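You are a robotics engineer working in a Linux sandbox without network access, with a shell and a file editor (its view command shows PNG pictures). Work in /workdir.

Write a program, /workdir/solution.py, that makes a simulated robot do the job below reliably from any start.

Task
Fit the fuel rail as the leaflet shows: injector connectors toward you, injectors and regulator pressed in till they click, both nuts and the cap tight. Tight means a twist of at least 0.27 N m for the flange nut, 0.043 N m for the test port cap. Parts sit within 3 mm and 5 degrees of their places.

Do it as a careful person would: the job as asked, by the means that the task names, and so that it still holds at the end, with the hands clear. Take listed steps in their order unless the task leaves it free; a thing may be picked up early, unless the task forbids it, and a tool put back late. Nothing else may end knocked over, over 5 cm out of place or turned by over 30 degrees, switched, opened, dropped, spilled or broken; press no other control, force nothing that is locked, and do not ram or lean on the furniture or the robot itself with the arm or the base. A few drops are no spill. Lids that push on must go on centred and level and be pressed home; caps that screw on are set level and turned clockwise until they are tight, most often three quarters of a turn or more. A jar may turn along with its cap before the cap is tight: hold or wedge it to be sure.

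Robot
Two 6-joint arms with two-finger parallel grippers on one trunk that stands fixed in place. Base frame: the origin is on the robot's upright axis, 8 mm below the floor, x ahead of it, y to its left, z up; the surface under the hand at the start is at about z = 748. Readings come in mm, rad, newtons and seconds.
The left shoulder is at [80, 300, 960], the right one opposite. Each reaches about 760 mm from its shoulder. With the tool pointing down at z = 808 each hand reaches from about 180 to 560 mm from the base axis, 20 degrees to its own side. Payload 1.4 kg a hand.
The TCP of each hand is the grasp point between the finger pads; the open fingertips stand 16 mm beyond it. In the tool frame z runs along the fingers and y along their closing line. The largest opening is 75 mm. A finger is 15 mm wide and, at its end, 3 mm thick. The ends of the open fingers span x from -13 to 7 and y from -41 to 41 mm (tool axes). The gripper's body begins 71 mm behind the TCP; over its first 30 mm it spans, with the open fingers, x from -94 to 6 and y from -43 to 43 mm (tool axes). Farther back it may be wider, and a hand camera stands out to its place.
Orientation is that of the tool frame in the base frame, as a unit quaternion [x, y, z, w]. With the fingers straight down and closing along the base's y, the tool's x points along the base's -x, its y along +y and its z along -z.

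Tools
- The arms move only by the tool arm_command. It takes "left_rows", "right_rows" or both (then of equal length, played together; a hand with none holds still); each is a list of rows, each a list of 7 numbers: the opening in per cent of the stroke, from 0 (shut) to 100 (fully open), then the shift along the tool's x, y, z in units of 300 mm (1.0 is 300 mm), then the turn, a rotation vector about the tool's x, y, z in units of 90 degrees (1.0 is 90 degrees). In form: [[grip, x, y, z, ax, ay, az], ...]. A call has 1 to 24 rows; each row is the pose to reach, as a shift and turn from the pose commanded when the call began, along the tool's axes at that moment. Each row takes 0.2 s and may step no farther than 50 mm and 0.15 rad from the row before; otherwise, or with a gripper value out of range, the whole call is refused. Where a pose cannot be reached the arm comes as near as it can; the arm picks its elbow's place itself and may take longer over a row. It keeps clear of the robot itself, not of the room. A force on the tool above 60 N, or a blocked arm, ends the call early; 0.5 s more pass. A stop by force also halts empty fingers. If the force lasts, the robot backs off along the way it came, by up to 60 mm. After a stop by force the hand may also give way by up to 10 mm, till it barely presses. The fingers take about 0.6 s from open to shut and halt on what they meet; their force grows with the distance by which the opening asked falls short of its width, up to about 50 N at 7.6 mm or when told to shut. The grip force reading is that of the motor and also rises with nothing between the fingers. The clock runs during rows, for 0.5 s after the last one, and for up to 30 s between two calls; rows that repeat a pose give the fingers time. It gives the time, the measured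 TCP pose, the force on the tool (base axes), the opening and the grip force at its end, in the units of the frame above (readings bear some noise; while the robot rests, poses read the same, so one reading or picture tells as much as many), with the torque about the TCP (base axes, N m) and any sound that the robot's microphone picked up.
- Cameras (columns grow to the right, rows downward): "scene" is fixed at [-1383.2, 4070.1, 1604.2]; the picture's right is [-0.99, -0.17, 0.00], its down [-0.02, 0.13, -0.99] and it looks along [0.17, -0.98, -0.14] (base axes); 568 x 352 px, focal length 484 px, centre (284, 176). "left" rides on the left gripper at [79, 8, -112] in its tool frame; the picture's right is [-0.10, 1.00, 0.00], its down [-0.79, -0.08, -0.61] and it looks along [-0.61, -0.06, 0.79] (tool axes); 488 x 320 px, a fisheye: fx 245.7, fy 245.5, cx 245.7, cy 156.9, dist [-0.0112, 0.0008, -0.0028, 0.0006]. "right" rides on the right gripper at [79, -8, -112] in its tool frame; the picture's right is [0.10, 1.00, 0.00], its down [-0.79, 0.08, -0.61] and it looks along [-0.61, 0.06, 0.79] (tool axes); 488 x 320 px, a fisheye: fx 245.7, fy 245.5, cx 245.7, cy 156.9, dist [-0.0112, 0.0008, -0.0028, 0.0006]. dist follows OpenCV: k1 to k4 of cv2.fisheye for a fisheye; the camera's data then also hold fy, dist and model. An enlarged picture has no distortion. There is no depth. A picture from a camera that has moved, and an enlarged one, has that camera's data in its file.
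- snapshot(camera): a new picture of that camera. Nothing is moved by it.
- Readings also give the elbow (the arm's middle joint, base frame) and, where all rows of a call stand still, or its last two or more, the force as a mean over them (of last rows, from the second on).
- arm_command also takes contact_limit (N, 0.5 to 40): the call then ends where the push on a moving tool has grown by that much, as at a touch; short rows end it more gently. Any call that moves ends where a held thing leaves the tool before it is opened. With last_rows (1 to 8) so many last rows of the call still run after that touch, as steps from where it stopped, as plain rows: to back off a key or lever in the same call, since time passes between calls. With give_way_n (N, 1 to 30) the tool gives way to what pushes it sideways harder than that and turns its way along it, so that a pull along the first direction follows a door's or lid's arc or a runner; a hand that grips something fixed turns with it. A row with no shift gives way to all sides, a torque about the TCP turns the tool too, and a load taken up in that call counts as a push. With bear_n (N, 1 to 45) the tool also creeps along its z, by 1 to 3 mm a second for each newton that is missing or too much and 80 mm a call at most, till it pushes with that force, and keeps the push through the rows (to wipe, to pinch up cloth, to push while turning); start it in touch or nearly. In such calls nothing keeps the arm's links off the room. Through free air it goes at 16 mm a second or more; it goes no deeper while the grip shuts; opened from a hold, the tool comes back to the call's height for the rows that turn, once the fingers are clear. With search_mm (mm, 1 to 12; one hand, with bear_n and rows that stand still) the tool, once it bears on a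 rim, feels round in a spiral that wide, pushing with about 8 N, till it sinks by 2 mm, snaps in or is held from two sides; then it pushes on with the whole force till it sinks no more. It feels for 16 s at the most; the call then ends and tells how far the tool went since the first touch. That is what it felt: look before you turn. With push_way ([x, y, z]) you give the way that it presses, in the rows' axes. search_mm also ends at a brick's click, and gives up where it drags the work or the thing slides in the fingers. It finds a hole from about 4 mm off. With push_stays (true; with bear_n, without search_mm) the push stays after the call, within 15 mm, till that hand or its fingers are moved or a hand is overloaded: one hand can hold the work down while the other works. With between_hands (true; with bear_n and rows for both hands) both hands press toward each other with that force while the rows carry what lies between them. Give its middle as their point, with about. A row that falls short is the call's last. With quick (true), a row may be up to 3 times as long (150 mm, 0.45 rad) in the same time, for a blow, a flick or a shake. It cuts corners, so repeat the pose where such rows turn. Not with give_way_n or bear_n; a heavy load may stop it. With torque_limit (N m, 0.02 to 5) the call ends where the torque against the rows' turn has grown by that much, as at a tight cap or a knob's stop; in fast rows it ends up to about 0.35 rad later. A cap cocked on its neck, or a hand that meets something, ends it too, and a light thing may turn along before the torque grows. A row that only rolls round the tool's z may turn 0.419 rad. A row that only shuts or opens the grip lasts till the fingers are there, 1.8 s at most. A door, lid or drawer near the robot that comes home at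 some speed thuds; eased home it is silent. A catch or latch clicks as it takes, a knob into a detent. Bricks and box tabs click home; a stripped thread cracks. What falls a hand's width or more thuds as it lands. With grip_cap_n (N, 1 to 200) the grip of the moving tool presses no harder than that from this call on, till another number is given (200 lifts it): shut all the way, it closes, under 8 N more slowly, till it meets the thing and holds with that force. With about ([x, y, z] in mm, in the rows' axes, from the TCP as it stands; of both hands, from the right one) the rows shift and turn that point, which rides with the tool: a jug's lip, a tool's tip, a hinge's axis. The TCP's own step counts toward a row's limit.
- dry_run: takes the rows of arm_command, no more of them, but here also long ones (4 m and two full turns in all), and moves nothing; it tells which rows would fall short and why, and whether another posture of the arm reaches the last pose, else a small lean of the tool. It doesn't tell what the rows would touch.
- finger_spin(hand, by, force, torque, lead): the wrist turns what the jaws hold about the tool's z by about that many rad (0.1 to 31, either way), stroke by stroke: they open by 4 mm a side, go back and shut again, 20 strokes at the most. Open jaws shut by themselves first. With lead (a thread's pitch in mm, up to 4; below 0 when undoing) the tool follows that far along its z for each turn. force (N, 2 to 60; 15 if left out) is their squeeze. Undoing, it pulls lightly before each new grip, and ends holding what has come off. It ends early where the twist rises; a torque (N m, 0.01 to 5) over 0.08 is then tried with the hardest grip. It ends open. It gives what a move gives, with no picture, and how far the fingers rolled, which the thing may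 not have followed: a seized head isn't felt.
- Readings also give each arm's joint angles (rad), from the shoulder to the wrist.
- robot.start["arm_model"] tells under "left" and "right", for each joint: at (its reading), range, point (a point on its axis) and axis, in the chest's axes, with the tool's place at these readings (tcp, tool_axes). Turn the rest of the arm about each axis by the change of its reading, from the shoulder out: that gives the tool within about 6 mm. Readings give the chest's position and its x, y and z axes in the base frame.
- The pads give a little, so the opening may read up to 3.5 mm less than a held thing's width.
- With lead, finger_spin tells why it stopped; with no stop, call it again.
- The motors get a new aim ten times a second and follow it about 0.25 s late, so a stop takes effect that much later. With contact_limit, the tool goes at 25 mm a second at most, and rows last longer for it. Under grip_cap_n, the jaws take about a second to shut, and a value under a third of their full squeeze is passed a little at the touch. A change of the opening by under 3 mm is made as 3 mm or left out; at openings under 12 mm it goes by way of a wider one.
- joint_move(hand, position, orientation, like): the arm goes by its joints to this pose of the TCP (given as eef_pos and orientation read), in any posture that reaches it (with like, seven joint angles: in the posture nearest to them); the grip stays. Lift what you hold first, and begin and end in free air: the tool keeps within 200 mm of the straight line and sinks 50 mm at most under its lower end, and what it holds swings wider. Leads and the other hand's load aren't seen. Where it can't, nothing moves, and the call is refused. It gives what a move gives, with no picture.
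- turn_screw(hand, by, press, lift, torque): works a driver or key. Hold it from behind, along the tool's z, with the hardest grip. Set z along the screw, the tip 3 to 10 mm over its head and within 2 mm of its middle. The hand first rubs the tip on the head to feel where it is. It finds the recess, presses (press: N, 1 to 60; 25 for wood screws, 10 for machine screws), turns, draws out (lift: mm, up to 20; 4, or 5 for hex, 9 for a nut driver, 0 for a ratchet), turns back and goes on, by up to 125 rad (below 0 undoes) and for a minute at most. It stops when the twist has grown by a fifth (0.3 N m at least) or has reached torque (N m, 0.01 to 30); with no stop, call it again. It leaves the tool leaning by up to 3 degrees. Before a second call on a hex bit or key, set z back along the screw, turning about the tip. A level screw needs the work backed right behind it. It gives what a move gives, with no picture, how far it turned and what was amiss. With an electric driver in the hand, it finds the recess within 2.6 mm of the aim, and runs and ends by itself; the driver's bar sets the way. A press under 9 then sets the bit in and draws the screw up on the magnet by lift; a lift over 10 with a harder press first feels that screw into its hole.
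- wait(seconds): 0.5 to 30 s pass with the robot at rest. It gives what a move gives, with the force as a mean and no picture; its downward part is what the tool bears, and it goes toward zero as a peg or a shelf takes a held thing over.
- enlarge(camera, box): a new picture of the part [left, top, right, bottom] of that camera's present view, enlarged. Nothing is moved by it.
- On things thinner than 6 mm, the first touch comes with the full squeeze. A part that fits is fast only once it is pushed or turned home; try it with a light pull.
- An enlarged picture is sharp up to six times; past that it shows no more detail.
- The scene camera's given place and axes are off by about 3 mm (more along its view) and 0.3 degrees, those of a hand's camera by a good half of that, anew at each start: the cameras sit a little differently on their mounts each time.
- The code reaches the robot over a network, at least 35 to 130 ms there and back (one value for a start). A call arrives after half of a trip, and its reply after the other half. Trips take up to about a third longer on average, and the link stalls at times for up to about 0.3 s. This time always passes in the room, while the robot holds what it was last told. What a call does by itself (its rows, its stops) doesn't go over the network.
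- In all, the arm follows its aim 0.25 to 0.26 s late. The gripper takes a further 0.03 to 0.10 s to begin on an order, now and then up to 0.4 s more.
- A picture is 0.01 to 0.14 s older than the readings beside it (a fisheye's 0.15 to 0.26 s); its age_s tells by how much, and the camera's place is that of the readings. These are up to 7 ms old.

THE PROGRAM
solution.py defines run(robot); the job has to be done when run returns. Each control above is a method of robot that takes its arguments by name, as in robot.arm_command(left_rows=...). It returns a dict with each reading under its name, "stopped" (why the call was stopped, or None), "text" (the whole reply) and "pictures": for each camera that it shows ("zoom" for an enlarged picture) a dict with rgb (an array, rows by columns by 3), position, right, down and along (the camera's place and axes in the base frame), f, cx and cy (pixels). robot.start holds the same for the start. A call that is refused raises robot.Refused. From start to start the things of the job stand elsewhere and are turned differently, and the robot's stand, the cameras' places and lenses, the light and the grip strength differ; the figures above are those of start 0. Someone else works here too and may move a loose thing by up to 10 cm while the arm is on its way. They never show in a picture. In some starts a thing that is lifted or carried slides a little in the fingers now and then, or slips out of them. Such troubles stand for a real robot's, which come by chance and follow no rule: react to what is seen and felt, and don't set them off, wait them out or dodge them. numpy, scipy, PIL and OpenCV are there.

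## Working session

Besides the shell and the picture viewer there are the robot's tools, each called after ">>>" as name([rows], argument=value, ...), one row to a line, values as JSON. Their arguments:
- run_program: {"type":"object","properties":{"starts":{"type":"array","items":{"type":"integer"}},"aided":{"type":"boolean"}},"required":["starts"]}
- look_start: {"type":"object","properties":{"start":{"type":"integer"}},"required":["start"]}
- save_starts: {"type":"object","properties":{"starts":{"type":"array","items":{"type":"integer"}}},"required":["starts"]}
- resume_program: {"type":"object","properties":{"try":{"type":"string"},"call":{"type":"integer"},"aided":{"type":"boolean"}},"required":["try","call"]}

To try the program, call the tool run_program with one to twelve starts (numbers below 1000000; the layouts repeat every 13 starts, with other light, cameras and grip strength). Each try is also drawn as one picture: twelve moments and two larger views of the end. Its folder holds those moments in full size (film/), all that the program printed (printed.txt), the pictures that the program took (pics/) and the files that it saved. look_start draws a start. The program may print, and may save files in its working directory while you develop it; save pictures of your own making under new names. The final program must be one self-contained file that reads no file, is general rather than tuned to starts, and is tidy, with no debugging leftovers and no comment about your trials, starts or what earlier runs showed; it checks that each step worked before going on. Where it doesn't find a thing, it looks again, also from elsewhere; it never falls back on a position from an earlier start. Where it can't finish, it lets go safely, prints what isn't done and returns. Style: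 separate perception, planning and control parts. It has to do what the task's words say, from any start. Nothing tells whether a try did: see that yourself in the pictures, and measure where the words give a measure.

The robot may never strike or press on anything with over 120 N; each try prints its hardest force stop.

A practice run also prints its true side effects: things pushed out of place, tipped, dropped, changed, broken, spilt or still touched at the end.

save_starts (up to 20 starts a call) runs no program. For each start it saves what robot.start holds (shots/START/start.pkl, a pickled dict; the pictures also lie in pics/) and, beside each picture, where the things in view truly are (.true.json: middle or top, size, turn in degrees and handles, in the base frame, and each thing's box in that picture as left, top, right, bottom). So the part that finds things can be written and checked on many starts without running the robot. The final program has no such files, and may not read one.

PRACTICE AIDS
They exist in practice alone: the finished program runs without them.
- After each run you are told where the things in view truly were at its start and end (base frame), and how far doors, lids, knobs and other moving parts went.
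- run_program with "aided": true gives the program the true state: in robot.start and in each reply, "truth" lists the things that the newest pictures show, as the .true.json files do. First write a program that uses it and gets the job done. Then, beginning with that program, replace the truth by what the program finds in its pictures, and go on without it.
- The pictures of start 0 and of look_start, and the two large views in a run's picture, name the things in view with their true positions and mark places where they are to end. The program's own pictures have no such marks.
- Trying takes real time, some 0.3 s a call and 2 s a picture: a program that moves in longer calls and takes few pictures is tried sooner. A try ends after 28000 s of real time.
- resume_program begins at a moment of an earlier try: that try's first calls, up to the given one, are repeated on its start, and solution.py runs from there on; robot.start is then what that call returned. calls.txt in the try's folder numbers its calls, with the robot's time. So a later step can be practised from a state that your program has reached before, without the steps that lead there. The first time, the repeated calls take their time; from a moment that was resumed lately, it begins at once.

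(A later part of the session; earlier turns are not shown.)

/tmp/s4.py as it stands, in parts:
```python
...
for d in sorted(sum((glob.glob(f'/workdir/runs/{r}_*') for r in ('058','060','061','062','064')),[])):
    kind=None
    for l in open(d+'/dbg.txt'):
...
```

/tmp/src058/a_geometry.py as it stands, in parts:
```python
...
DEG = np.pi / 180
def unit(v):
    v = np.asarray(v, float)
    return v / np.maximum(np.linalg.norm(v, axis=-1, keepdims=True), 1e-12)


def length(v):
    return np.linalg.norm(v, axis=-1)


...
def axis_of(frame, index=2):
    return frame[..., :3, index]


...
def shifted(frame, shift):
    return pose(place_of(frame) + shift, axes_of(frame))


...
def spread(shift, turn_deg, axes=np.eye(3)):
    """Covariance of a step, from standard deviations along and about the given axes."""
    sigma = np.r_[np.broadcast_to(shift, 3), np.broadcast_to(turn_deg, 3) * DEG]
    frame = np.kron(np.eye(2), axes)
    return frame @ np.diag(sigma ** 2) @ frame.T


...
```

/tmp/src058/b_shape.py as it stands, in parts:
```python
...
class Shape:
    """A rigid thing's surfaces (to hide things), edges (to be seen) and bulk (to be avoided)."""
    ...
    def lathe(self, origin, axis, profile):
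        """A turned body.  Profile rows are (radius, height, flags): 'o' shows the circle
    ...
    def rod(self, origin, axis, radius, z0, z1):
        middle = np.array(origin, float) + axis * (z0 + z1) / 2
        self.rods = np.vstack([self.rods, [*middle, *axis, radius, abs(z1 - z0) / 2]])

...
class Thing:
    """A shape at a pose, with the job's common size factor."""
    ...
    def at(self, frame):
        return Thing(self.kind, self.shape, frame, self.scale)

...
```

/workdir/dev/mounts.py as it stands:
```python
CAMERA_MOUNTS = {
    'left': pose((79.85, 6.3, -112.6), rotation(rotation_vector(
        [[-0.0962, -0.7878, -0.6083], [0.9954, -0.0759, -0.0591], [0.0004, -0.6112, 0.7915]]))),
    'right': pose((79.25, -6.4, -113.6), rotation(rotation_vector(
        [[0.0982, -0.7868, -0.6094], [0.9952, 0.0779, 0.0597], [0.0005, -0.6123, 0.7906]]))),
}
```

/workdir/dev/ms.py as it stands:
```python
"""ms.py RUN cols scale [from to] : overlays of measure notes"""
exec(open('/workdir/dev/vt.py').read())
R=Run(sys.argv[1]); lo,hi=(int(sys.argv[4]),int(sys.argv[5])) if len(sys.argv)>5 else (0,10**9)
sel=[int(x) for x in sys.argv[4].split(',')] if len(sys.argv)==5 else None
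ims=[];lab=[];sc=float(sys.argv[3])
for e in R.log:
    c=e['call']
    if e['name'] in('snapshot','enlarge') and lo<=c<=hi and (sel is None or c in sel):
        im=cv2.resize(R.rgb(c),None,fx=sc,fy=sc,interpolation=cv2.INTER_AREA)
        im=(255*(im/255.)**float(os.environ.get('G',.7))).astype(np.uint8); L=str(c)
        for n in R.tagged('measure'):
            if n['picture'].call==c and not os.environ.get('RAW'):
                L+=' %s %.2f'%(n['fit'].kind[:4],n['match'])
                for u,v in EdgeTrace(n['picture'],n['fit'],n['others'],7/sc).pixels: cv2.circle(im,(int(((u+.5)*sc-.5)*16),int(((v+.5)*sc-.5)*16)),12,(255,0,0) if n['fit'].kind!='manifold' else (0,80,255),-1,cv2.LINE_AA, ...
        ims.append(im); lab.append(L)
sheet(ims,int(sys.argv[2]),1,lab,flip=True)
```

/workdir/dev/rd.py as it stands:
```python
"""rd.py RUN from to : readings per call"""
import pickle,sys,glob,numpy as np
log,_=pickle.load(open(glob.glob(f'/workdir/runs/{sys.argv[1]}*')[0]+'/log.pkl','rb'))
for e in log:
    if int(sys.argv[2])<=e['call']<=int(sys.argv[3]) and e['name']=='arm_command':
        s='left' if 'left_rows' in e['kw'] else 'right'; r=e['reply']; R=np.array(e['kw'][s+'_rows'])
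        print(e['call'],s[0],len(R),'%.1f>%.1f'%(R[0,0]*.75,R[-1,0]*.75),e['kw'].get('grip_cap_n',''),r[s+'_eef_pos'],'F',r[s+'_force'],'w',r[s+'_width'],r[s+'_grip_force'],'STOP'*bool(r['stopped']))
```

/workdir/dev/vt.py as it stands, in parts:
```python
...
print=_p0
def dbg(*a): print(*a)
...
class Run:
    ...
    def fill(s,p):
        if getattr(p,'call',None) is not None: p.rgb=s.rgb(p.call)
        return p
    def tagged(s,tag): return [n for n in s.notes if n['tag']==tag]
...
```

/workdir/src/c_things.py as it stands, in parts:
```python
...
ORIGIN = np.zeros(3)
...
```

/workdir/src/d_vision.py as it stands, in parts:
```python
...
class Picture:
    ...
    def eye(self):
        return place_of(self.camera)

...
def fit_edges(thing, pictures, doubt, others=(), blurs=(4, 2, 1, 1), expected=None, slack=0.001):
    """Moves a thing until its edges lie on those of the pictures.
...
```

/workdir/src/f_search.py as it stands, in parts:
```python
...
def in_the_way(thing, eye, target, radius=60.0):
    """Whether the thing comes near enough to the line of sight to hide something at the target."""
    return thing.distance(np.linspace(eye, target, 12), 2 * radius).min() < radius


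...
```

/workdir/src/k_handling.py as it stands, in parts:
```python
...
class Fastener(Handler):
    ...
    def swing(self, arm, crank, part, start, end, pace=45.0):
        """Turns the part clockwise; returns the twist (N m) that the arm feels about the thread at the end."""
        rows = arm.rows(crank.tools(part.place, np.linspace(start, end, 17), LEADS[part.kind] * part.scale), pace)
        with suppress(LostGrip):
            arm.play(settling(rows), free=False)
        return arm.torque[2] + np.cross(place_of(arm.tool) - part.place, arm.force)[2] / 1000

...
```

```bash
cd /workdir && sed -i 's/    kind=None$/    kind=prev=side=None/' /tmp/s4.py && python3 /tmp/s4.py
```

```text
seal 6 4 112 prev sd [1.53 1.28 1.43] mean [ 0.21 -0.06  0.16] sd [1.1  0.87 1.  ] slope [np.float64(-0.13), np.float64(0.01)] >1.3: 0.37
seal 6 -3.5 68 prev sd [0.67 0.68 1.28] mean [-0.3   0.32  1.33] sd [0.71 0.81 0.96] slope [np.float64(0.27), np.float64(0.43)] >1.3: 0.24
seal 4 -3.5 122 prev sd [1.08 0.88 1.03] mean [-0.26  0.26  1.64] sd [0.85 0.87 0.84] slope [np.float64(0.2), np.float64(0.3)] >1.3: 0.25
injector 6 4 119 prev sd [1.79 2.24 1.68] mean [ 0.04 -0.25 -0.41] sd [1.   0.74 1.3 ] slope [np.float64(0.11), np.float64(0.05)] >1.3: 0.24
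injector 6 -3.5 302 prev sd [0.63 0.63 1.26] mean [0.13 0.06 0.34] sd [0.57 0.53 1.02] slope [np.float64(0.11), np.float64(0.14)] >1.3: 0.08
injector 4 -3.5 123 prev sd [1.07 0.75 1.24] mean [0.14 0.02 0.16] sd [0.76 0.59 1.06] slope [np.float64(0.06), np.float64(0.25)] >1.3: 0.14
```

```bash
cd /workdir && python3 dev/ms.py 064_start141 4 0.62 242,246,256,262,272,286,300,305; python3 dev/rd.py 064_start141 243 245;  python3 dev/rd.py 064_start141 259 261; python3 dev/rd.py 064_start141 287 289; python3 dev/rd.py 064_start141 302 304; sed -n 1,135p src/h_grasping.py
```

```text
243 r 6 39.6>39.6  [539.2, -106.8, 830.9] F [-7.9, -2.5, 0.4] w 39.8 0.1 
244 r 3 19.7>19.7 200 [537.4, -108.5, 831.4] F [-2.9, -2.0, 0.6] w 21.2 6.1 
245 r 9 19.7>19.7  [536.2, -107.7, 854.3] F [2.3, -0.1, -2.5] w 20.0 0.0 
259 r 3 39.6>39.6  [535.6, -107.1, 834.3] F [1.1, -0.2, 1.3] w 39.6 0.1 
260 r 3 19.2>19.2 200 [537.3, -109.6, 833.8] F [-6.4, -3.4, -1.3] w 20.5 5.3 
261 r 9 19.2>19.2  [536.4, -108.8, 857.0] F [0.4, 0.3, -2.9] w 19.8 0.0 
287 r 7 39.6>39.6  [534.8, -107.3, 833.7] F [-5.8, -2.5, 1.0] w 39.8 0.1 
288 r 4 31.6>18.7 200 [530.7, -107.6, 832.5] F [-7.7, -2.0, 1.5] w 20.0 6.9 
289 r 9 18.7>18.7  [530.6, -108.7, 856.3] F [1.2, 0.8, -2.3] w 18.6 0.1 
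302 r 3 39.6>39.6  [535.6, -108.3, 834.2] F [-6.6, -2.3, 0.3] w 39.6 0.1 
303 r 5 34.3>18.2 200 [538.4, -110.3, 832.9] F [-2.7, -3.3, 2.8] w 20.7 14.0 
304 r 9 18.2>18.2  [538.1, -111.5, 856.4] F [1.3, 0.4, -3.1] w 18.4 2.7 
# Points of the pad, in the tool frame, that may be laid on a part's axis.
FRONT_CORNER, PAD_TIP, BACK_CORNER = (3.3, 0, 12.5), (1, 0, 12.5), (-2.8, 0, 12.3)
PAD_MIDDLE, PAD_DEEP = (0, 0, 10), (-2, 0, 5)
BACK_OFF, HOVER, LIFT = 40.0, 14.0, 24.0
STICK_TILT = 25 * DEG    # of the hand to the driver, for reaching over the manifold
SIDE_GAPS = (9.0, 6.0, 3.5)
ROUND = ('seal', 'spacer', 'nut', 'cap', 'regulator')
THREADED, LONG = ('nut', 'cap'), ('rail', 'driver')


def pinches(kind):
    """Rows of place, axes (y along the closing line), width, pad points, greatest tilt and cost."""
    level, edge = np.eye(3), (FRONT_CORNER, PAD_TIP, BACK_CORNER)
    return {
        'seal': [(9.0 * Z, level, 23.8, None, 50, 0)],
        'nut': [(7.8 * Z, level, 14.0, None, 50, 0)],
        'cap': [(12 * Z, level, 14.4, None, 90, 0)],
        'spacer': [(18 * Z, level, 19.0, None, 90, 0)],
        'regulator': [(35.8 * Z, level, 34.2, None, 100, 0), (27.5 * Z, level, 39.6, (PAD_MIDDLE, PAD_DEEP), 150, 0.3),
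                      (5.5 * Z, level, 12.8, edge, 180, 0.8)],
        'injector': [(z * Z, level, 22.4, (FRONT_CORNER, PAD_MIDDLE, BACK_CORNER), 165, cost)
                     for z, cost in ((25, 0.15), (31, 0.05), (40, 0), (51, 0.1))]
        + [((-8.65, 0, 47.8), rot(2, np.pi / 2), 39.7, (PAD_MIDDLE, PAD_DEEP), 100, 0.1),
           (72 * Z, level, 15.6, (PAD_TIP,), 90, 2.5), (11 * Z, level, 12.8, edge, 180, 0.6),
           ((-21, 0, 47.8), rot(0, np.pi / 2), 13.8, edge, 180, 0.5), ((-21, 0, 47.8), level, 19.2, edge, 180, 0.3)],
        'rail': [((0, y, 24.5), rot(2, np.pi / 2), 21.5, (PAD_MIDDLE if 30 < abs(y) < 60 else PAD_DEEP,), 70, abs(y) / 70)
                 for y in (-62, -45, -28, -15, 0, 15, 28, 45, 62)]
        + [((0, y, 24.5), rot(1, lean * DEG) @ rot(2, np.pi / 2), 24.3, (PAD_MIDDLE,), 70, 0.95)
           for y in (-20, 0, 20) for lean in (-45, 45)],
        'driver': [(115 * Z, rot(2, flat * np.pi / 3), 26.8, (PAD_MIDDLE,), 50, 0) for flat in range(3)],
    }[kind]


def tilted_grip(place, axes, pad, tilt, turns):
    """Tool poses that lay a pad point on a place, tilted about the closing line and turned about z."""
    pad = (1 + 3.3 * np.clip(np.sin(tilt), -1, 0.7), 0, 12.5) if pad is None else pad
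    return pose(place, axes @ rot(2, turns) @ rot(1, np.pi - tilt)) @ pose(-np.array(pad))


class Grips:
    """The ways to hold a part: poses of the tool in its frame, [way, turn about a round part's axis]."""

    TURNS = np.arange(0, 360, 15) * DEG

    def __init__(self, tools, widths, costs):
        self.tools, self.widths, self.costs = np.array(tools), np.array(widths), np.array(costs)

    @staticmethod
    @lru_cache(maxsize=None)
    def of(kind, scale):
        part, rows = make(kind, np.eye(4), scale), []
        for place, axes, width, pads, most, cost in pinches(kind):
            turns = Grips.TURNS if length(place[:2]) == 0 and kind not in LONG else np.array([0, np.pi])
            fingers = hand_balls(width * scale + np.array([3, 12, 21])).reshape(-1, 4)
            for tilt in np.arange(-most, most + 1, 15 if most > 100 else 10 if most > 50 else 5) * DEG:
                for pad in pads or [None]:
                    tools = tilted_grip(scale * np.array(place), axes, pad, tilt, turns)
                    balls = placed(tools, fingers)
                    gaps = (part.distance(balls[..., :3].reshape(-1, 3)).reshape(len(tools), -1) - fingers[:, 3]).min(axis=1)
                    fault = cost + 0.15 * (pad in (FRONT_CORNER, BACK_CORNER)) + (kind == 'driver') * abs(tilt - STICK_TILT)
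                    ways = [tools][:int(gaps.min() > 1.3)] if kind in ROUND else tools[gaps > 1.3, None]
                    rows += [(way, width * scale, fault) for way in ways]
        return Grips(*zip(*rows))

    def with_held(self, tool, width, firm):
        """These ways and, as the last one, that in which the part is being held."""
        way = pose(axes=rot(2, Grips.TURNS[:self.tools.shape[1]])) @ tool
        return Grips([*self.tools, way], [*self.widths, width], [*self.costs, 0 if firm else 1])


def padded_hand(opening):
    """The bulk of the hand, with more to spare the farther from the fingertips."""
    balls = hand_balls(opening)
    balls[..., 3] += 0.045 * (16 - balls[..., 2])
    return balls


def reach_cost(margin):
    return np.where(margin < JOINT_MARGIN, np.inf, 4 * np.maximum(0.2 - margin, 0))


def opened(tools, gap):
    """The poses for fingers that stand off by gap: drawn back so that the lower one keeps its height."""
    back = gap * np.minimum(np.abs(tools[..., 2, 1]) / np.maximum(-tools[..., 2, 2], 0.1), 1.2)
    return tools @ pose(-np.multiply.outer(back, Z))


def rate_stances(world, model, tools, widths, things, lift):
    """The cost of each tool pose, with its way in along the fingers and its way up, and its best opening."""
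    def room_at(stops, rows, opening):
        room = np.full(len(rows), 6.0)
        for stop in stops:
            free = room > 0
            balls = arm_balls(model, model.solve(stop[rows[free]])[0], padded_hand(opening[free]))
            room[free] = np.minimum(room[free], world.clearance(balls, things, 6))
        return room

    backed, lifted = tools @ pose(-BACK_OFF * Z), shifted(tools, lift * Z)
    base = reach_cost(model.solve(np.stack([tools, backed, lifted]))[1].min(axis=0)) + world.wariness(tools)
    rows = np.flatnonzero(np.isfinite(base) & (place_of(backed)[:, 0] > 200))
    shut = room_at([tools, shifted(tools, lift / 2 * Z), lifted], rows, widths[rows])
    rows, shut = rows[shut > 0.3], shut[shut > 0.3]
    costs, openings = np.full(len(tools), np.inf), np.zeros(len(tools))
    for gap, squeeze in zip(SIDE_GAPS, (0, 0.15, 0.5)):
        stops = [opened(tools, gap), tools @ pose(-BACK_OFF / 2 * Z), backed]
        room = np.minimum(shut, room_at(stops, rows, widths[rows] + 2 * gap))
        cost = base[rows] + squeeze + np.where(room > 0.3, 0.3 * np.maximum(3 - room, 0), np.inf)
        better = cost < costs[rows]
        costs[rows[better]], openings[rows[better]] = cost[better], widths[rows[better]] + 2 * gap
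        again = room < np.minimum(shut, 3)
        rows, shut = rows[again], shut[again]
    return costs, openings


def evolve(merit, low, high, rounds=6):
    """The best row of parameters between the bounds that a random search finds, with its merit."""
    random, span = np.random.default_rng(0), np.subtract(high, low)
    rows = random.uniform(low, high, (12000, len(span)))
    for size in 0.06 * 0.7 ** np.arange(rounds):
        best = rows[np.argsort(-merit(rows))[:20]]
        rows = np.clip(np.vstack([best, random.normal(np.repeat(best, 25, axis=0), size * span)]), low, high)
    merits = merit(rows)
    return rows[merits.argmax()], merits.max()


class Snatch:
    """The best use of one pinch on a part in a narrow place; the fingers may come in askew and turn the part."""

    def __init__(self, world, model, part, pinch):
        self.world, self.model, self.part = world, model, part
        self.place, self.axes, width, _, most, self.cost = pinch
        self.width = width * part.scale
        row, self.merit = evolve(self._merits, (-3, -np.pi, -most * DEG, -2.8, 10, -0.6, 3),
                                 (3, np.pi, most * DEG, 3.3, 15, 0.6, 12))
        (self.take_grip,), (self.held_grip,) = self._grips(row[None])
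```

View /workdir/pics/a.png

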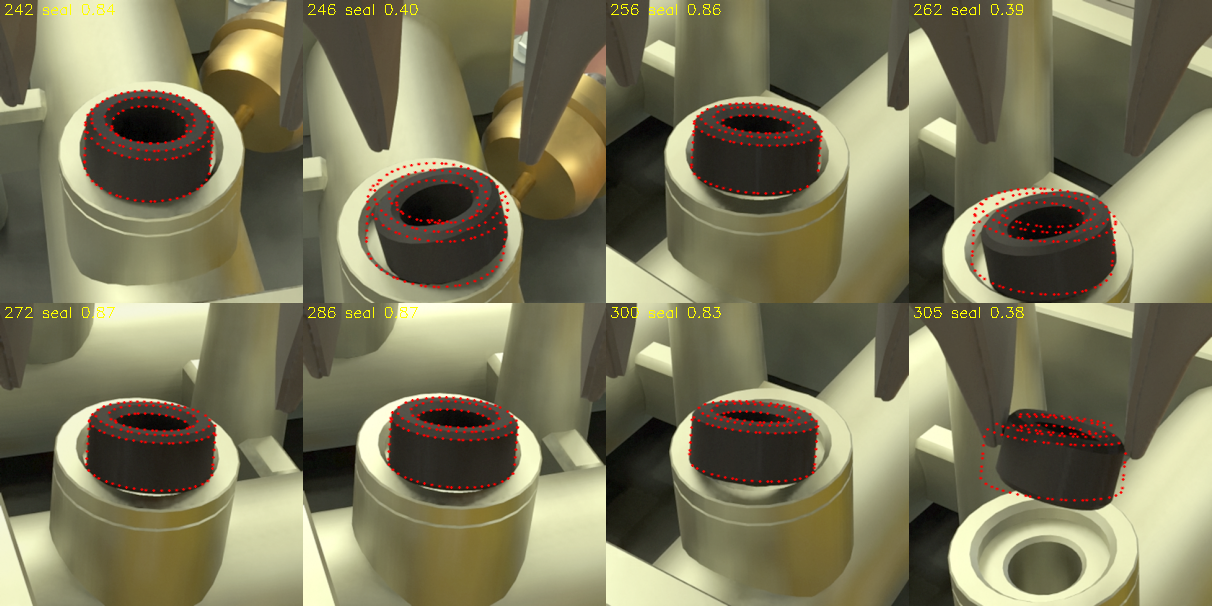

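```bash
cd /workdir && cat dev/vt.py | head -60; cat > /tmp/s5.py <<'E'
exec(open('/workdir/dev/vt.py').read())
import collections
T=collections.defaultdict(list)
for d in sorted(glob.glob('/workdir/runs/064_*')+glob.glob('/workdir/runs/062_*')):
    R=Run(os.path.basename(d)); o=collections.defaultdict(list)
    for n in R.tagged('measure'):
        if n['match']<.7 or n['held']: continue
        k=n['fit'].kind; p=n['picture']; a=n['thing'].middle; b=n['fit'].middle
        if k in('manifold',): continue
        s=np.sqrt(n['doubt'][0,0]); ray=a-p.eye
        o[k,round(float(s))].append(100*(b-a)@unit(ray)/length(ray))
    for k in o: T[k].append(np.median(o[k]))
    print(d[-3:],'%.3f'%n['fit'].scale,{k:'%.1f'%np.median(v) for k,v in o.items() if k[0] in('seal','spacer') and k[1]==4})
for k in sorted(T): print(k,len(T[k]),'%.2f %.2f'%(np.mean(T[k]),np.std(T[k])))
E
python3 /tmp/s5.py
```

```text
import pickle,glob,sys,os,time
for f in sorted(glob.glob('/workdir/src/[a-z]_*.py')): exec(compile(open(f).read(),f,'exec'))
exec(open('/workdir/dev/mounts.py').read())
np.set_printoptions(precision=2,suppress=True,linewidth=170)
def loadlog(n): return pickle.load(open(glob.glob(f'/workdir/runs/{n}*/log.pkl')[0],'rb'))
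def sheet(ims,cols,sc=1,labels=None,name='a',flip=False):
    out=[]
    for k,im in enumerate(ims):
        im=im[...,::-1] if im.ndim==3 else np.dstack([im]*3)
        if flip: im=im[::-1,::-1]
        im=cv2.resize(np.ascontiguousarray(im),None,fx=sc,fy=sc,interpolation=cv2.INTER_AREA if sc<1 else cv2.INTER_CUBIC)
        if labels is not None: cv2.putText(im,str(labels[k]),(3,14),0,.5,(0,255,255),1)
        out.append(im)
    H=max(i.shape[0] for i in out); W=max(i.shape[1] for i in out); rows=-(-len(out)//cols); M=np.zeros((rows*H,cols*W,3),np.uint8)
    for k,i in enumerate(out): M[k//cols*H:k//cols*H+i.shape[0],k%cols*W:k%cols*W+i.shape[1]]=i
    cv2.imwrite(f'/workdir/pics/{name}.png',M)
def readcam(d): return pose(d['position'],Rotation.from_matrix(np.stack([d['right'],d['down'],d['along']],1)).as_matrix())
def readtool(st,side): return pose(st[side+'_eef_pos'],Rotation.from_quat(st[side+'_orientation']).as_matrix())
def overlay(pic,things,others=(),sc=1.5,pitch=5,handmask=False):
    im=cv2.resize(pic.rgb,None,fx=sc,fy=sc,interpolation=cv2.INTER_CUBIC)
    for t in things:
        tr=EdgeTrace(pic,t,[o for o in (*things,*others) if o is not t],pitch)
        for u,v in tr.pixels: cv2.circle(im,(int(((u+.5)*sc-.5)*16),int(((v+.5)*sc-.5)*16)),12,(255,0,0),-1,cv2.LINE_AA,4)
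    if handmask:
        g=np.stack(np.meshgrid(np.arange(im.shape[1]),np.arange(im.shape[0])),-1).reshape(-1,2)
        m=np.isfinite(pic.hand.first_hit(pic.eye,pic.rays((g+.5)/sc-.5))).reshape(im.shape[:2]).astype(np.uint8)
        im[m!=cv2.erode(m,np.ones((2,2)))]=(0,255,0)
    return im

def run(robot): pass
_p0=print
exec(open('/workdir/dev/wrap.py').read())
print=_p0
def dbg(*a): print(*a)
def checkpoint(*a): pass
class Run:
    def __init__(s,n):
        s.dir=glob.glob(f'/workdir/runs/{n}'+('' if n.endswith('/') else '*'))[0]; s.log,N=pickle.load(open(s.dir+'/log.pkl','rb')); s.notes=[loads(b) for b in N]; s.by={e['call']:e for e in s.log}
    def rgb(s,call):
        F=sorted(glob.glob(s.dir+'/pics/*.png'),key=lambda f:int(os.path.basename(f).split('_')[0])); C=[e['call'] for e in s.log if e['name'] in('snapshot','enlarge')]
        return cv2.imread(F[C.index(call)-len(C)])[...,::-1].copy()
    def fill(s,p):
        if getattr(p,'call',None) is not None: p.rgb=s.rgb(p.call)
        return p
    def tagged(s,tag): return [n for n in s.notes if n['tag']==tag]
    def state(s,c=None):
        C=sorted(int(re.findall(r'state_(\d+)',f)[0]) for f in glob.glob(s.dir+'/state_*'))
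        return loads(open(f'{s.dir}/state_{C[-1] if c is None else c}.pkl','rb').read())
    def truth(s,upto=10**9):
        T=[]
        for e in s.log:
            if e['call']>upto: break
            for t in e['reply'].get('truth') or []:
                T=[u for u in T if not(u['name']==t['name'] and length(np.subtract(u['centre'],t['centre']))<8)]+[t]
        return T
def survey(n):
    R=Run(('020' if n<2 else '021')+f'_start{n}/'); S=R.state()
    P=[R.fill(p) for p in S.pictures()]
    return R,S,P
def crop(p,c,half=45,out=120):
125 0.887 {('seal', 4): '1.6', ('spacer', 4): '-1.2'}
126 0.879 {('seal', 4): '1.8', ('spacer', 4): '0.1'}
127 0.996 {('seal', 4): '1.7', ('spacer', 4): '-0.7'}
128 0.907 {('seal', 4): '1.4', ('spacer', 4): '0.5'}
129 0.978 {('seal', 4): '1.6', ('spacer', 4): '-1.6'}
130 1.000 {('seal', 4): '1.4', ('spacer', 4): '-0.5'}
131 0.959 {('seal', 4): '-1.2', ('spacer', 4): '-1.7'}
132 0.877 {('seal', 4): '1.7', ('spacer', 4): '0.0'}
133 0.928 {('seal', 4): '1.5', ('spacer', 4): '-0.8'}
134 1.000 {('seal', 4): '1.2', ('spacer', 4): '-1.0'}
135 0.869 {('seal', 4): '1.8', ('spacer', 4): '-1.2'}
136 0.889 {('seal', 4): '2.0', ('spacer', 4): '-1.6'}
137 0.921 {('seal', 4): '0.9', ('spacer', 4): '-0.5'}
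138 0.886 {('seal', 4): '1.6', ('spacer', 4): '-0.9'}
139 0.879 {('seal', 4): '2.3', ('spacer', 4): '-0.4'}
140 0.996 {('seal', 4): '0.2', ('spacer', 4): '-0.2'}
141 0.907 {('seal', 4): '1.0'}
142 0.978 {('seal', 4): '1.4', ('spacer', 4): '-0.8'}
('cap', 0) 16 -0.02 0.01
('cap', 1) 16 -0.06 0.07
('cap', 4) 16 0.03 0.51
('driver', 0) 6 -2.00 0.96
('driver', 1) 6 0.11 0.09
('driver', 4) 4 -0.95 0.64
('injector', 0) 17 -0.10 0.45
('injector', 1) 17 -0.01 0.06
('injector', 4) 17 0.66 0.32
('leaflet', 3) 5 1.04 1.47
('nut', 0) 17 0.00 0.01
('nut', 1) 17 0.06 0.07
('nut', 4) 17 0.23 0.54
('parts block', 1) 3 0.02 0.10
('parts block', 2) 3 0.67 0.96
('parts block', 3) 3 -0.26 0.26
('rail', 1) 17 -0.03 0.08
('rail', 2) 16 0.29 0.22
('rail', 3) 4 0.69 0.69
('rail', 4) 17 1.49 0.77
('regulator', 0) 2 -0.88 0.28
('regulator', 1) 16 -0.04 0.15
('regulator', 4) 16 1.29 0.87
('seal', 1) 18 0.15 0.12
('seal', 4) 18 1.34 0.77
('seal block', 1) 1 -0.08 0.00
('seal block', 2) 1 0.31 0.00
('seal block', 3) 15 -0.52 0.78
('spacer', 1) 17 -0.09 0.08
('spacer', 4) 17 -0.74 0.61
('stand', 1) 8 -0.04 0.10
('stand', 2) 9 0.34 0.35
('stand', 8) 1 0.32 0.00
```

```bash
cd /workdir && sed -n '/^class EdgeTrace/,/^def sweep/p' src/d_vision.py; sed -n '/^def ring_shape/,/^def /p' src/c_things.py; grep -n "'spacer'" src/c_things.py; ls dev/*.py | tr '\n' ' ' | sed 's/dev\///g'
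```

```text
class EdgeTrace:
    """The visible edge samples of a thing in one picture, and the picture's edges across them."""

    CONTRAST = 0.035

    def __init__(self, picture, thing, others, pitch):
        """pitch: the wanted distance between samples, in pixels."""
        points, tangents, probes, valid = thing.shape.edge_points(thing.local(picture.eye))
        points, tangents = thing.point(points), tangents @ axes_of(thing.frame).T
        pixels = picture.project(points)
        along = (picture.project(points + 0.01 * tangents) - pixels) * 100
        run = np.cumsum(np.minimum(length(along) * thing.shape.edges[:, 9] * thing.scale / pitch, 1))
        rows = np.flatnonzero(valid & (np.diff(np.floor(run), prepend=0) > 0) & picture.inside(pixels))
        rows = rows[picture.sees(thing.point(probes[rows]), (thing, *others))]
        self.picture, self.rows = picture, rows
        self.points, self.pixels, self.along = points[rows], pixels[rows], unit(along[rows])
        self.normals = self.along[:, ::-1] * [1, -1]
        pull = np.stack([dot(picture.project(self.points + 0.01 * axis) - self.pixels, self.normals)
                         for axis in (X, Y, Z)], axis=-1) * 100
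        self.jacobian = np.hstack([pull, np.cross(self.points - thing.place, pull)])

    def strengths(self, reach, stride=1):
        """Edge strength from 0 to 1 at offsets -reach to reach (in strides) across each sample."""
        if not len(self.rows):
            return np.zeros((0, 2 * reach + 1))
        across = np.arange(-reach - 1, reach + 2)[:, None, None] * self.normals[:, None, None]
        aside = np.array([-1.5, 0, 1.5])[:, None] * self.along[:, None, None]
        grid = self.pixels[:, None, None] + stride * (across + aside)
        colours = self.picture.sample(self.picture.smooth(0.7 * stride), grid)
        middle = colours.mean(axis=2)
        slope = length(middle[:, 2:] - middle[:, :-2]) / 2
        skew = length(colours[:, 1:-1, 2] - colours[:, 1:-1, 0]) / 3
        slope = slope * slope ** 2 / (slope ** 2 + 2 * skew ** 2 + 1e-9)
        return slope / (slope + self.CONTRAST) * self.picture.inside(grid[:, 1:-1, 1])

    def shift_scores(self, shifts, stride):
        """The summed edge strength under the samples for each of some small shifts of the thing."""
        index = np.rint(shifts @ self.jacobian[:, :3].T / stride).astype(int)
        reach = np.abs(index).max(initial=0)
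        return self.strengths(reach, stride)[np.arange(len(self.rows)), index + reach].sum(axis=1)

    def peaks(self, reach, stride=1, keep=4):
        """Offsets in pixels and strengths of the strongest edges across each sample."""
        strength = self.strengths(reach + 1, stride)
        before, middle, after = strength[:, :-2], strength[:, 1:-1], strength[:, 2:]
        top = np.where((middle >= before) & (middle > after), middle, 0)
        fraction = 0.5 * (after - before) / np.maximum(2 * middle - before - after, 1e-9)
        best = np.argsort(-top, axis=1)[:, :keep]
        offsets = best - reach + np.clip(np.take_along_axis(fraction, best, 1), -0.5, 0.5)
        return offsets * stride, np.take_along_axis(top, best, 1)


class Fit:
    """The outcome of matching a thing's edges to pictures."""

    def __init__(self, thing, information, match, count):
        self.thing, self.information, self.match, self.count = thing, information, match, count


def fit_edges(thing, pictures, doubt, others=(), blurs=(4, 2, 1, 1), expected=None, slack=0.001):
    """Moves a thing until its edges lie on those of the pictures.

    doubt is the covariance of its pose about expected (by default where it starts);
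    blurs are the match tolerances in pixels, from coarse to fine;
    slack is by how much each picture's own place may be off.
    """
    expected = thing.frame if expected is None else expected
    stiffness = block_diag(np.linalg.inv(doubt), np.diag(np.repeat(np.broadcast_to(slack, len(pictures)), 3) ** -2.0))
    shifts = np.zeros((len(pictures), 3))
    for blur in blurs:
        stride = max(1, int(round(blur / 2.5)))
        traces = [EdgeTrace(picture, thing.at(shifted(thing.frame, shift)), others, 3 + blur / 2)
                  for picture, shift in zip(pictures, shifts)]
        jacobian = np.vstack([np.hstack([trace.jacobian, np.kron(slot, trace.jacobian[:, :3])])
                              for trace, slot in zip(traces, np.eye(len(traces)))])
        if len(jacobian) < 8:
            return Fit(thing, np.zeros((6, 6)), 0.0, 0)
        found = [trace.peaks(int(np.ceil(3 * blur / stride)), stride) for trace in traces]
        offsets, strengths = (np.vstack(part) for part in zip(*found))
        strayed, step = np.r_[difference(thing.frame, expected), shifts.ravel()], np.zeros(len(stiffness))
        for sigma in blur * np.array([1.2, 1, 1, 0.8, 0.8, 0.7]):
            misses = offsets - (jacobian @ step)[:, None]
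            votes = strengths ** 2 * np.exp(-0.5 * (misses / sigma) ** 2)
            votes /= votes.sum(axis=1, keepdims=True) + 0.08
            weight = votes.sum(axis=1) / (2 * sigma) ** 2
            pull = (votes * offsets).sum(axis=1) / (2 * sigma) ** 2
            information = jacobian.T @ (jacobian * weight[:, None])
            step = np.linalg.solve(information + stiffness, jacobian.T @ pull - stiffness @ strayed)
        thing, shifts = thing.at(nudged(thing.frame, step[:6])), shifts + step[6:].reshape(-1, 3)
    return Fit(thing, information[:6, :6], float(votes.sum(axis=1).mean()), len(jacobian))


def slide_onto_edges(thing, picture, span, others=(), keep=1):
    """The thing shifted square to the line of sight, by up to span, to where its edges match best."""
    sight = unit(thing.place - picture.eye)
    plane = np.stack([square_to(sight), np.cross(sight, square_to(sight))])
    per_mm = picture.focal[0] / length(thing.place - picture.eye)
    stride = max(1, int(np.ceil(span * per_mm / 24)))
    trace = EdgeTrace(picture, thing, others, 3 + 2 * stride)
    if len(trace.rows) < 8:
        return [thing]
    steps = int(np.ceil(span * per_mm / stride))
    grid = np.stack(np.meshgrid(*[np.arange(-steps, steps + 1)] * 2), axis=-1) * stride / per_mm @ plane
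    score = trace.shift_scores(grid.reshape(-1, 3), stride).reshape(grid.shape[:2]).astype(np.float32)
    tops = np.argwhere(score >= cv2.dilate(score, np.ones((3, 3))))
    tops = tops[np.argsort(-score[tuple(tops.T)])[:keep]]
    return [thing.at(shifted(thing.frame, grid[row, column])) for row, column in tops]


def sweep(thing, pictures, places, blur, tile=110.0, samples=60):
def ring_shape(radius, height, bore, bevel):
    shape = Shape()
    shape.lathe(ORIGIN, Z, [(bore, 1.3, 'o'), (bore + 1.3, 0, 'o'), (radius - bevel, 0, ''), (radius, bevel, 'o|'),
                            (radius, height - bevel, 'o'), (radius - bevel, height, 'o'),
                            (bore + 1.3, height, 'o'), (bore, height - 1.3, 'o'), (bore, 1.3, '')])
    shape.rod(ORIGIN, Z, radius, 0, height)
    return shape


def cap_shape():
27:    'spacer': [(STUD_X, y, POST_TOP) for y in STUD_Y],
153:BLOBS = {'seal': ('dark', 11.9, 5), 'spacer': ('dark', 11.5, 12), 'nut': ('brass', 9.7, 4), 'cap': ('dark', 7.8, 8),
246:    'spacer': ring_shape(9.5, SPACER_HEIGHT, 4.75, 0.5),
an1.py arm1.py arm2.py base0.py build.py cal1.py cal2.py cal3.py cal4.py cmp.py collect1.py collect2.py conn.py cs.py dimfit.py dl.py ed.py ent.py exp1.py exp2.py fake.py feas.py feas2.py feas3.py fit1.py fit2.py fit3.py fit4.py fitf.py fitp.py fitp2.py fitp3.py fitq.py flex0.py flex1.py fol.py gmap.py hard.py hard2.py hard3.py hs.py hy1.py hy2.py hy3.py ins.py kf.py kin.py kin0.py lag.py mem.py models0.py models1.py models2.py mont.py mounts.py ms.py ortho.py plot.py pr.py prof.py prof2.py rd.py res.py rg.py rk.py rmap.py se.py seal.py seal2.py sg.py sim.py sk.py sl.py spin.py st.py stack.py survey1.py sv.py t.py th.py ti.py tr.py ts.py vt.py wide.py wrap.py x1.py x10.py x11.py x2.py x3.py x4.py x5.py x6.py x7.py x8.py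 x9.py xc.py 
```

```bash
cd /workdir && cat > /tmp/s6.py <<'E'
exec(open('/workdir/dev/vt.py').read())
from scipy.optimize import minimize
kind=sys.argv[1]; D=[]
for d in sorted(glob.glob('/workdir/runs/064_*')+glob.glob('/workdir/runs/062_*')):
    R=Run(os.path.basename(d)); N=R.tagged('measure'); got=0
    res={int(re.match(r'\[(\d+)',l)[1]) for l in open(d+'/dbg.txt') if 'RESULT' in l}
    for n in N:
        if n['fit'].kind==kind and n['match']>.7 and n['picture'].call in res and axis_of(n['fit'].frame)[2]>np.cos(1.5*DEG) and got<2:
            p=R.fill(n['picture']); got+=1
            D.append((n['thing'],n['fit'],p,[o for o in n['others'] if in_the_way(o,p.eye,n['fit'].middle)]))
print(len(D))
def ring(radius,height,bore,bevel,inner):
    shape=Shape()
    shape.lathe(ORIGIN, Z, [(bore, inner, 'o'), (bore + inner, 0, 'o'), (radius - bevel, 0, ''), (radius, bevel, 'o|'),(radius, height - bevel, 'o'), (radius - bevel, height, 'o'),(bore + inner, height, 'o'), (bore, height - inner, 'o'), (bore, inner, '')])
    shape.rod(ORIGIN, Z, radius, 0, height); return shape.done() if hasattr(shape,'done') else shape
def ev(x,sd):
    sh=ring(*x); out=[]
    for t,f,p,oth in D:
        per=p.focal[0]/length(t.middle-p.eye); th=Thing(kind,sh,f.frame,t.scale)
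        ray=unit(t.middle-p.eye); th=th.at(shifted(f.frame,-ray*((f.place-t.place)@ray)))
        r=fit_edges(th,[p],spread((1,1,sd),1,swing(Z,ray)),oth,np.maximum(per*np.array([.45,.3,.2,.15]),1),t.frame)
        out.append((r.match,(r.thing.middle-t.at(t.frame).middle)@ray,(r.thing.place-t.place)[2]))
    return np.array(out)
x0={'seal':[11.9,10.9,7.05,1.1,1.3],'spacer':[9.5,27.2,4.75,.5,1.3]}[kind]
o=ev(x0,5); print('old free',o.mean(0),o.std(0)); print('old fixed',ev(x0,.01).mean(0))
x1=np.array(x0)*(1-o[:,1].mean()/185)
r=minimize(lambda x:-ev(x,.01)[:,0].mean(),x1,method='Nelder-Mead',options=dict(maxfev=120,initial_simplex=np.vstack([x1,x1+.1*np.eye(5)])))
print(r.x.round(3),r.fun); o=ev(r.x,5); print('new free',o.mean(0),o.std(0))
E
grep -n "SHAPES" src/c_things.py | head -5; (timeout 550 python3 /tmp/s6.py seal > /tmp/o1 2>&1 & timeout 550 python3 /tmp/s6.py spacer > /tmp/o2 2>&1; wait); tail -6 /tmp/o1 /tmp/o2
```

```text
242:SHAPES = {
261:    return Thing(kind, SHAPES[kind], frame, scale)tail: option used in invalid context -- 6
```

```bash
cd /workdir && tail -n 6 /tmp/o1; tail -n 6 /tmp/o2
```

```text
36
old free [ 0.8   1.38 -0.4 ] [0.03 0.44 0.3 ]
old fixed [0.79 0.04 0.43]
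[11.82 11.    6.98  1.08  1.31] -0.8022265285388185
new free [0.8  0.32 0.21] [0.03 0.4  0.27]
34
old free [ 0.82 -1.7   0.65] [0.03 0.68 0.7 ]
old fixed [ 0.8  -0.05 -0.22]
[ 9.59 27.38  4.76  0.57  1.33] -0.8214895887985337
new free [ 0.83 -0.11 -0.23] [0.03 0.78 0.42]
```

```bash
cd /workdir && grep -n "SPACER_HEIGHT\|SEAL_HEIGHT\|RAIL_SEAT\b" src/*.py | cut -c1-170; grep -h "ranged" runs/06[0124]_*/dbg.txt | sed -E 's/.*m ([0-9.]+) n [0-9]+ \[(.*)\]/\1 \2/' | python3 -c "
import sys,numpy as np
a=np.loadtxt(sys.stdin); g=a[a[:,0]>.55]; r=np.sign(g[:,3])*np.linalg.norm(g[:,1:],axis=1); print(len(a),len(g),r.mean(),r.std())"; sed -n 1,135p src/g_planning.py
```

```text
src/c_things.py:10:SEAL_HEIGHT, SPACER_HEIGHT, NUT_HEIGHT, CAP_HEIGHT = 10.9, 27.2, 9.0, 17.0
src/c_things.py:23:RAIL_SEAT = POST_TOP + SPACER_HEIGHT - TAB_LOW
src/c_things.py:26:    'injector': [(0, y, SEAL_FLOOR + SEAL_HEIGHT - NOZZLE) for y in BOSS_Y],
src/c_things.py:28:    'rail': [(0, 0, RAIL_SEAT)],
src/c_things.py:29:    'nut': [(STUD_X, y, RAIL_SEAT + TAB_TOP) for y in STUD_Y],
src/c_things.py:30:    'cap': [(0, PORT_Y, RAIL_SEAT + PORT_FOOT)],
src/c_things.py:31:    'regulator': [(0, SOCKET_Y, RAIL_SEAT + SOCKET_TOP - SPIGOT)],
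src/c_things.py:244:    'seal': ring_shape(11.9, SEAL_HEIGHT, 7.05, 1.1),
src/c_things.py:246:    'spacer': ring_shape(9.5, SPACER_HEIGHT, 4.75, 0.5),
src/l_job.py:2:          'rail': STUD_TOP - RAIL_SEAT - TAB_LOW, 'nut': STUD_TOP - RAIL_SEAT - TAB_TOP,
src/l_job.py:46:        top = np.r_[(part.place + seat.mouth)[:2] / 2, place_of(seat.frame)[2] + SEAL_HEIGHT * part.scale]
165 128 1.879009269986283 1.0030877832002618
# =============================================================================
# Planning
# =============================================================================

JOINT_REACH = np.array([450.0, 450.0, 350.0, 240.0, 170.0, 90.0])    # mm of travel that a rad stands for
JOINT_MARGIN = 0.06
TRUNK_EDGE = np.array([160.0, 882.0])    # x and z of the front edge of the plate that the arms stand on


class World:
    """What is known to be on the table."""

    def __init__(self):
        self.things, self.manifold, self.table_sides = [], None, None
        self.mishaps = []

    @property
    def table(self):
        return self.manifold.place[2]

    @property
    def scale(self):
        return self.manifold.scale

    def of_kind(self, *kinds):
        return [thing for thing in self.things if thing.kind in kinds]

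    def without(self, *left_out):
        return [self.manifold] + [thing for thing in self.things if not any(thing is other for other in left_out)]

    def solids(self, *left_out):
        return [thing for thing in self.without(*left_out) if thing.kind != 'unknown']

    def stake_out(self):
        """Takes all that lies between the things for table."""
        feet = [thing.point(rectangle(-0.45 * thing.shape.size, 0.45 * thing.shape.size, 0) + thing.shape.middle)
                if thing.size.max() > 100 else thing.middle for thing in self.solids()]
        self.table_sides = ConvexHull(np.vstack(feet)[:, :2]).equations

    def over_table(self, points, margin=0.0):
        return (points[..., :2] @ self.table_sides[:, :2].T + self.table_sides[:, 2]).max(axis=-1) < -margin

    def with_fitted(self, kinds):
        """This world with all seats of these kinds filled as well."""
        world = copy(self)
        world.things = self.things + [make(kind, pose(self.manifold.point(seat), axes_of(self.manifold.frame)), self.scale)
                                      for kind in kinds for seat in SEATS[kind]]
        return world

    def ground(self, points):
        """The points dropped onto the table, the manifold or a block."""
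        eye = np.array([500.0, 0.0, 1e5])
        rays = unit(np.column_stack([points[:, :2], np.full(len(points), self.table)]) - eye)
        hits = [thing.first_hit(eye, rays) for thing in [self.manifold] + self.of_kind('seal block', 'parts block')]
        return np.column_stack([points[:, :2], np.maximum(eye[2] + np.min(hits, axis=0) * rays[:, 2], self.table)])

    def rested(self, thing):
        """The thing raised or lowered a little, so that it rests on what is under it, unless it stands in a hole."""
        if thing.kind in ('injector', 'regulator', 'driver') and axis_of(thing.frame)[2] > 0.94:
            return thing
        points = thing.point(thing.shape.edges[thing.shape.edges[:, 8] == 0, :3])
        heights = points[:, 2] - self.ground(points)[:, 2]
        lowest = heights[heights > -9].min(initial=10)
        return thing.at(shifted(thing.frame, -lowest * (lowest < 10) * Z))

    def has_space_for(self, thing):
        """Whether a thing can be where it seems to be, and isn't deep in another one."""
        holes = [block.point(INJECTOR_HOLES) for block in self.of_kind('seal block')]
        holes += [block.point([REGULATOR_HOLE]) for block in self.of_kind('parts block')]
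        holes += [stand.place for stand in self.of_kind('stand')] + [self.manifold.point(seats) for seats in SEATS.values()]
        housed = length((np.vstack(holes) - thing.place)[:, :2]).min() < 6
        parts = self.of_kind(thing.kind) if housed else self.of_kind(*SEATS)
        return (self.clearance(thing.balls(), parts if housed else self.solids()) > -9
                and all(part.distance(thing.middle[None])[0] > 3 for part in parts))

    def wariness(self, tools):
        """A cost for tool poses like those in which something has gone wrong."""
        costs = np.zeros(tools.shape[:-2])
        for tool, cost in self.mishaps:
            miss = difference(tools, tool)
            costs += cost * (length(miss[..., :3]) < 70) * (length(miss[..., 3:]) < 20 * DEG)
        return costs

    def clearance(self, balls, things, horizon=25.0):
        """The least gap between each set of balls (..., n, 4) and the table, the trunk or the things."""
        flat = balls.reshape(-1, 4)
        if len(flat) > 40000:
            halves = np.array_split(flat.reshape((-1,) + balls.shape[-2:]), 2)
            return np.concatenate([self.clearance(half, things, horizon) for half in halves]).reshape(balls.shape[:-2])
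        gaps = np.minimum(flat[:, 2] - self.table, length(np.maximum(flat[:, ::2] - TRUNK_EDGE, 0)))
        reach = horizon + flat[:, 3].max(initial=0)
        for thing in things:
            offset = flat[:, :3] - thing.middle
            rows = np.flatnonzero(np.einsum('ij,ij->i', offset, offset) < (length(thing.size) / 2 + reach) ** 2)
            if len(rows):
                gaps[rows] = np.minimum(gaps[rows], thing.distance(flat[rows, :3], reach))
        return np.minimum((gaps - flat[:, 3]).reshape(balls.shape[:-1]).min(axis=-1), horizon)


def arm_balls(model, q, tool_balls):
    """The bulk of the forearm and wrist, and of balls that ride with the tool."""
    _, joints, axes = model.kinematics.chain(q + model.offsets)
    elbow, knuckle, centre = (joints[..., k, None, :] + model.shift for k in (2, 3, 4))
    motor = centre + 60 * axes[..., 4, None, :]
    links = np.concatenate([elbow + np.linspace(0.4, 1, 4)[:, None] * (knuckle - elbow), centre, motor], axis=-2)
    links = np.concatenate([links, np.full(links.shape[:-1] + (1,), 48.0)], axis=-1)
    return np.concatenate([links, placed(model.tool(q), tool_balls)], axis=-2)


def arm_as_thing(model, q, tool_balls, margin):
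    """One arm as an obstacle to the other."""
    shoulder, elbow = model.kinematics.chain(q)[1][1:3]
    shape = Shape()
    for *centre, radius in np.vstack([np.linspace([*shoulder, 55], [*elbow, 55], 4), arm_balls(model, q, tool_balls)]):
        shape.rod(centre, Z, radius + margin, -radius - margin, radius + margin)
        shape.lathe(centre, Z, [(0, -radius, ''), (radius, -radius / 2, ''), (radius, radius / 2, ''), (0, radius, '')])
    return Thing('arm', shape, np.eye(4))


def travel_length(a, b):
    return length((b - a) * JOINT_REACH)


class Router:
    """Finds free ways for one arm with the balls that ride with its tool."""

    def __init__(self, world, model, things, tool_balls):
        self.world, self.model, self.things, self.tool_balls = world, model, things, tool_balls

    def gaps(self, q):
        gaps = self.world.clearance(arm_balls(self.model, q, self.tool_balls), self.things)
        return np.where(place_of(self.model.tool(q))[..., 0] > 190, gaps, -1.0)

    @staticmethod
    def _free(a, b, ends):
```

```bash
cd /workdir && python3 - <<'E'
import glob,json,collections,numpy as np
R=collections.defaultdict(list)
for d in sorted(glob.glob('/workdir/shots/*')):
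    T={}
    for f in glob.glob(d+'/**/*.true.json',recursive=True):
        j=json.load(open(f)); j=j if isinstance(j,list) else j.get('things',j)
        for t in j: T[t['name']]=t.get('size')
    if 'fuel rail' in T:
        s=max(T['fuel rail'])/383
        for k in('injector seal','rail spacer'):
            if k in T: R[k].append(np.array(T[k])/s)
for k in R: print(k,len(R[k]),np.mean(R[k],0),np.std(R[k],0))
E
cat > /tmp/s7.py <<'E'
exec(open('/tmp/s6.py').read().split("kind=sys.argv")[0])
kind='seal';D=[]
for d in sorted(glob.glob('/workdir/runs/064_*')+glob.glob('/workdir/runs/062_*')):
    R=Run(os.path.basename(d)); N=R.tagged('measure'); got=0
    for n in N:
        if n['fit'].kind==kind and n['match']>.7 and not n['held'] and abs(n['doubt'][0,0]-1)<.1 and n['doubt'][3,3]<(.5*DEG)**2 and got<2:
            p=R.fill(n['picture']); got+=1; f=n['fit']
            D.append((f.at(shifted(f.frame,-1.9*unit(f.middle-p.eye))),f,p,[o for o in n['others'] if in_the_way(o,p.eye,f.middle)]))
print(len(D))
exec('def ring'+open('/tmp/s6.py').read().split('def ring')[1].split("x0=")[0])
for x in ([11.9,10.9,7.05,1.1,1.3],[11.8,11,6.97,1.08,1.3],[11.77,10.9,6.96,1.08,1.3],[11.77,10.75,6.96,1.08,1.3]): o=ev(x,5); print(x,o.mean(0).round(3).tolist(),o.std(0))
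x1=np.array([11.77,10.8,6.96,1.08,1.3])
r=minimize(lambda x:-ev(x,.01)[:,0].mean(),x1,method='Nelder-Mead',options=dict(maxfev=100,initial_simplex=np.vstack([x1,x1+.1*np.eye(5)])))
print(r.x.round(3),r.fun); o=ev(r.x,5); print('new free',o.mean(0),o.std(0))
E
timeout 500 python3 /tmp/s7.py
```

```text
injector seal 20 [23.83222761 23.83222761 10.60242675] [0.25074008 0.25074008 0.36680163]
rail spacer 20 [19.14819467 19.14819467 27.04034768] [0.26218476 0.26218476 0.28308827]
36
[11.9, 10.9, 7.05, 1.1, 1.3] [0.832, 1.743, -0.996] [0.02 0.28 0.27]
[11.8, 11, 6.97, 1.08, 1.3] [0.836, 0.787, -0.546] [0.02 0.33 0.2 ]
[11.77, 10.9, 6.96, 1.08, 1.3] [0.834, 0.261, -0.181] [0.02 0.31 0.16]
[11.77, 10.75, 6.96, 1.08, 1.3] [0.831, -0.069, 0.108] [0.02 0.28 0.14]
[11.76 10.92  6.97  1.08  1.29] -0.8350737934447245
new free [ 0.83  0.23 -0.18] [0.02 0.31 0.16]
```

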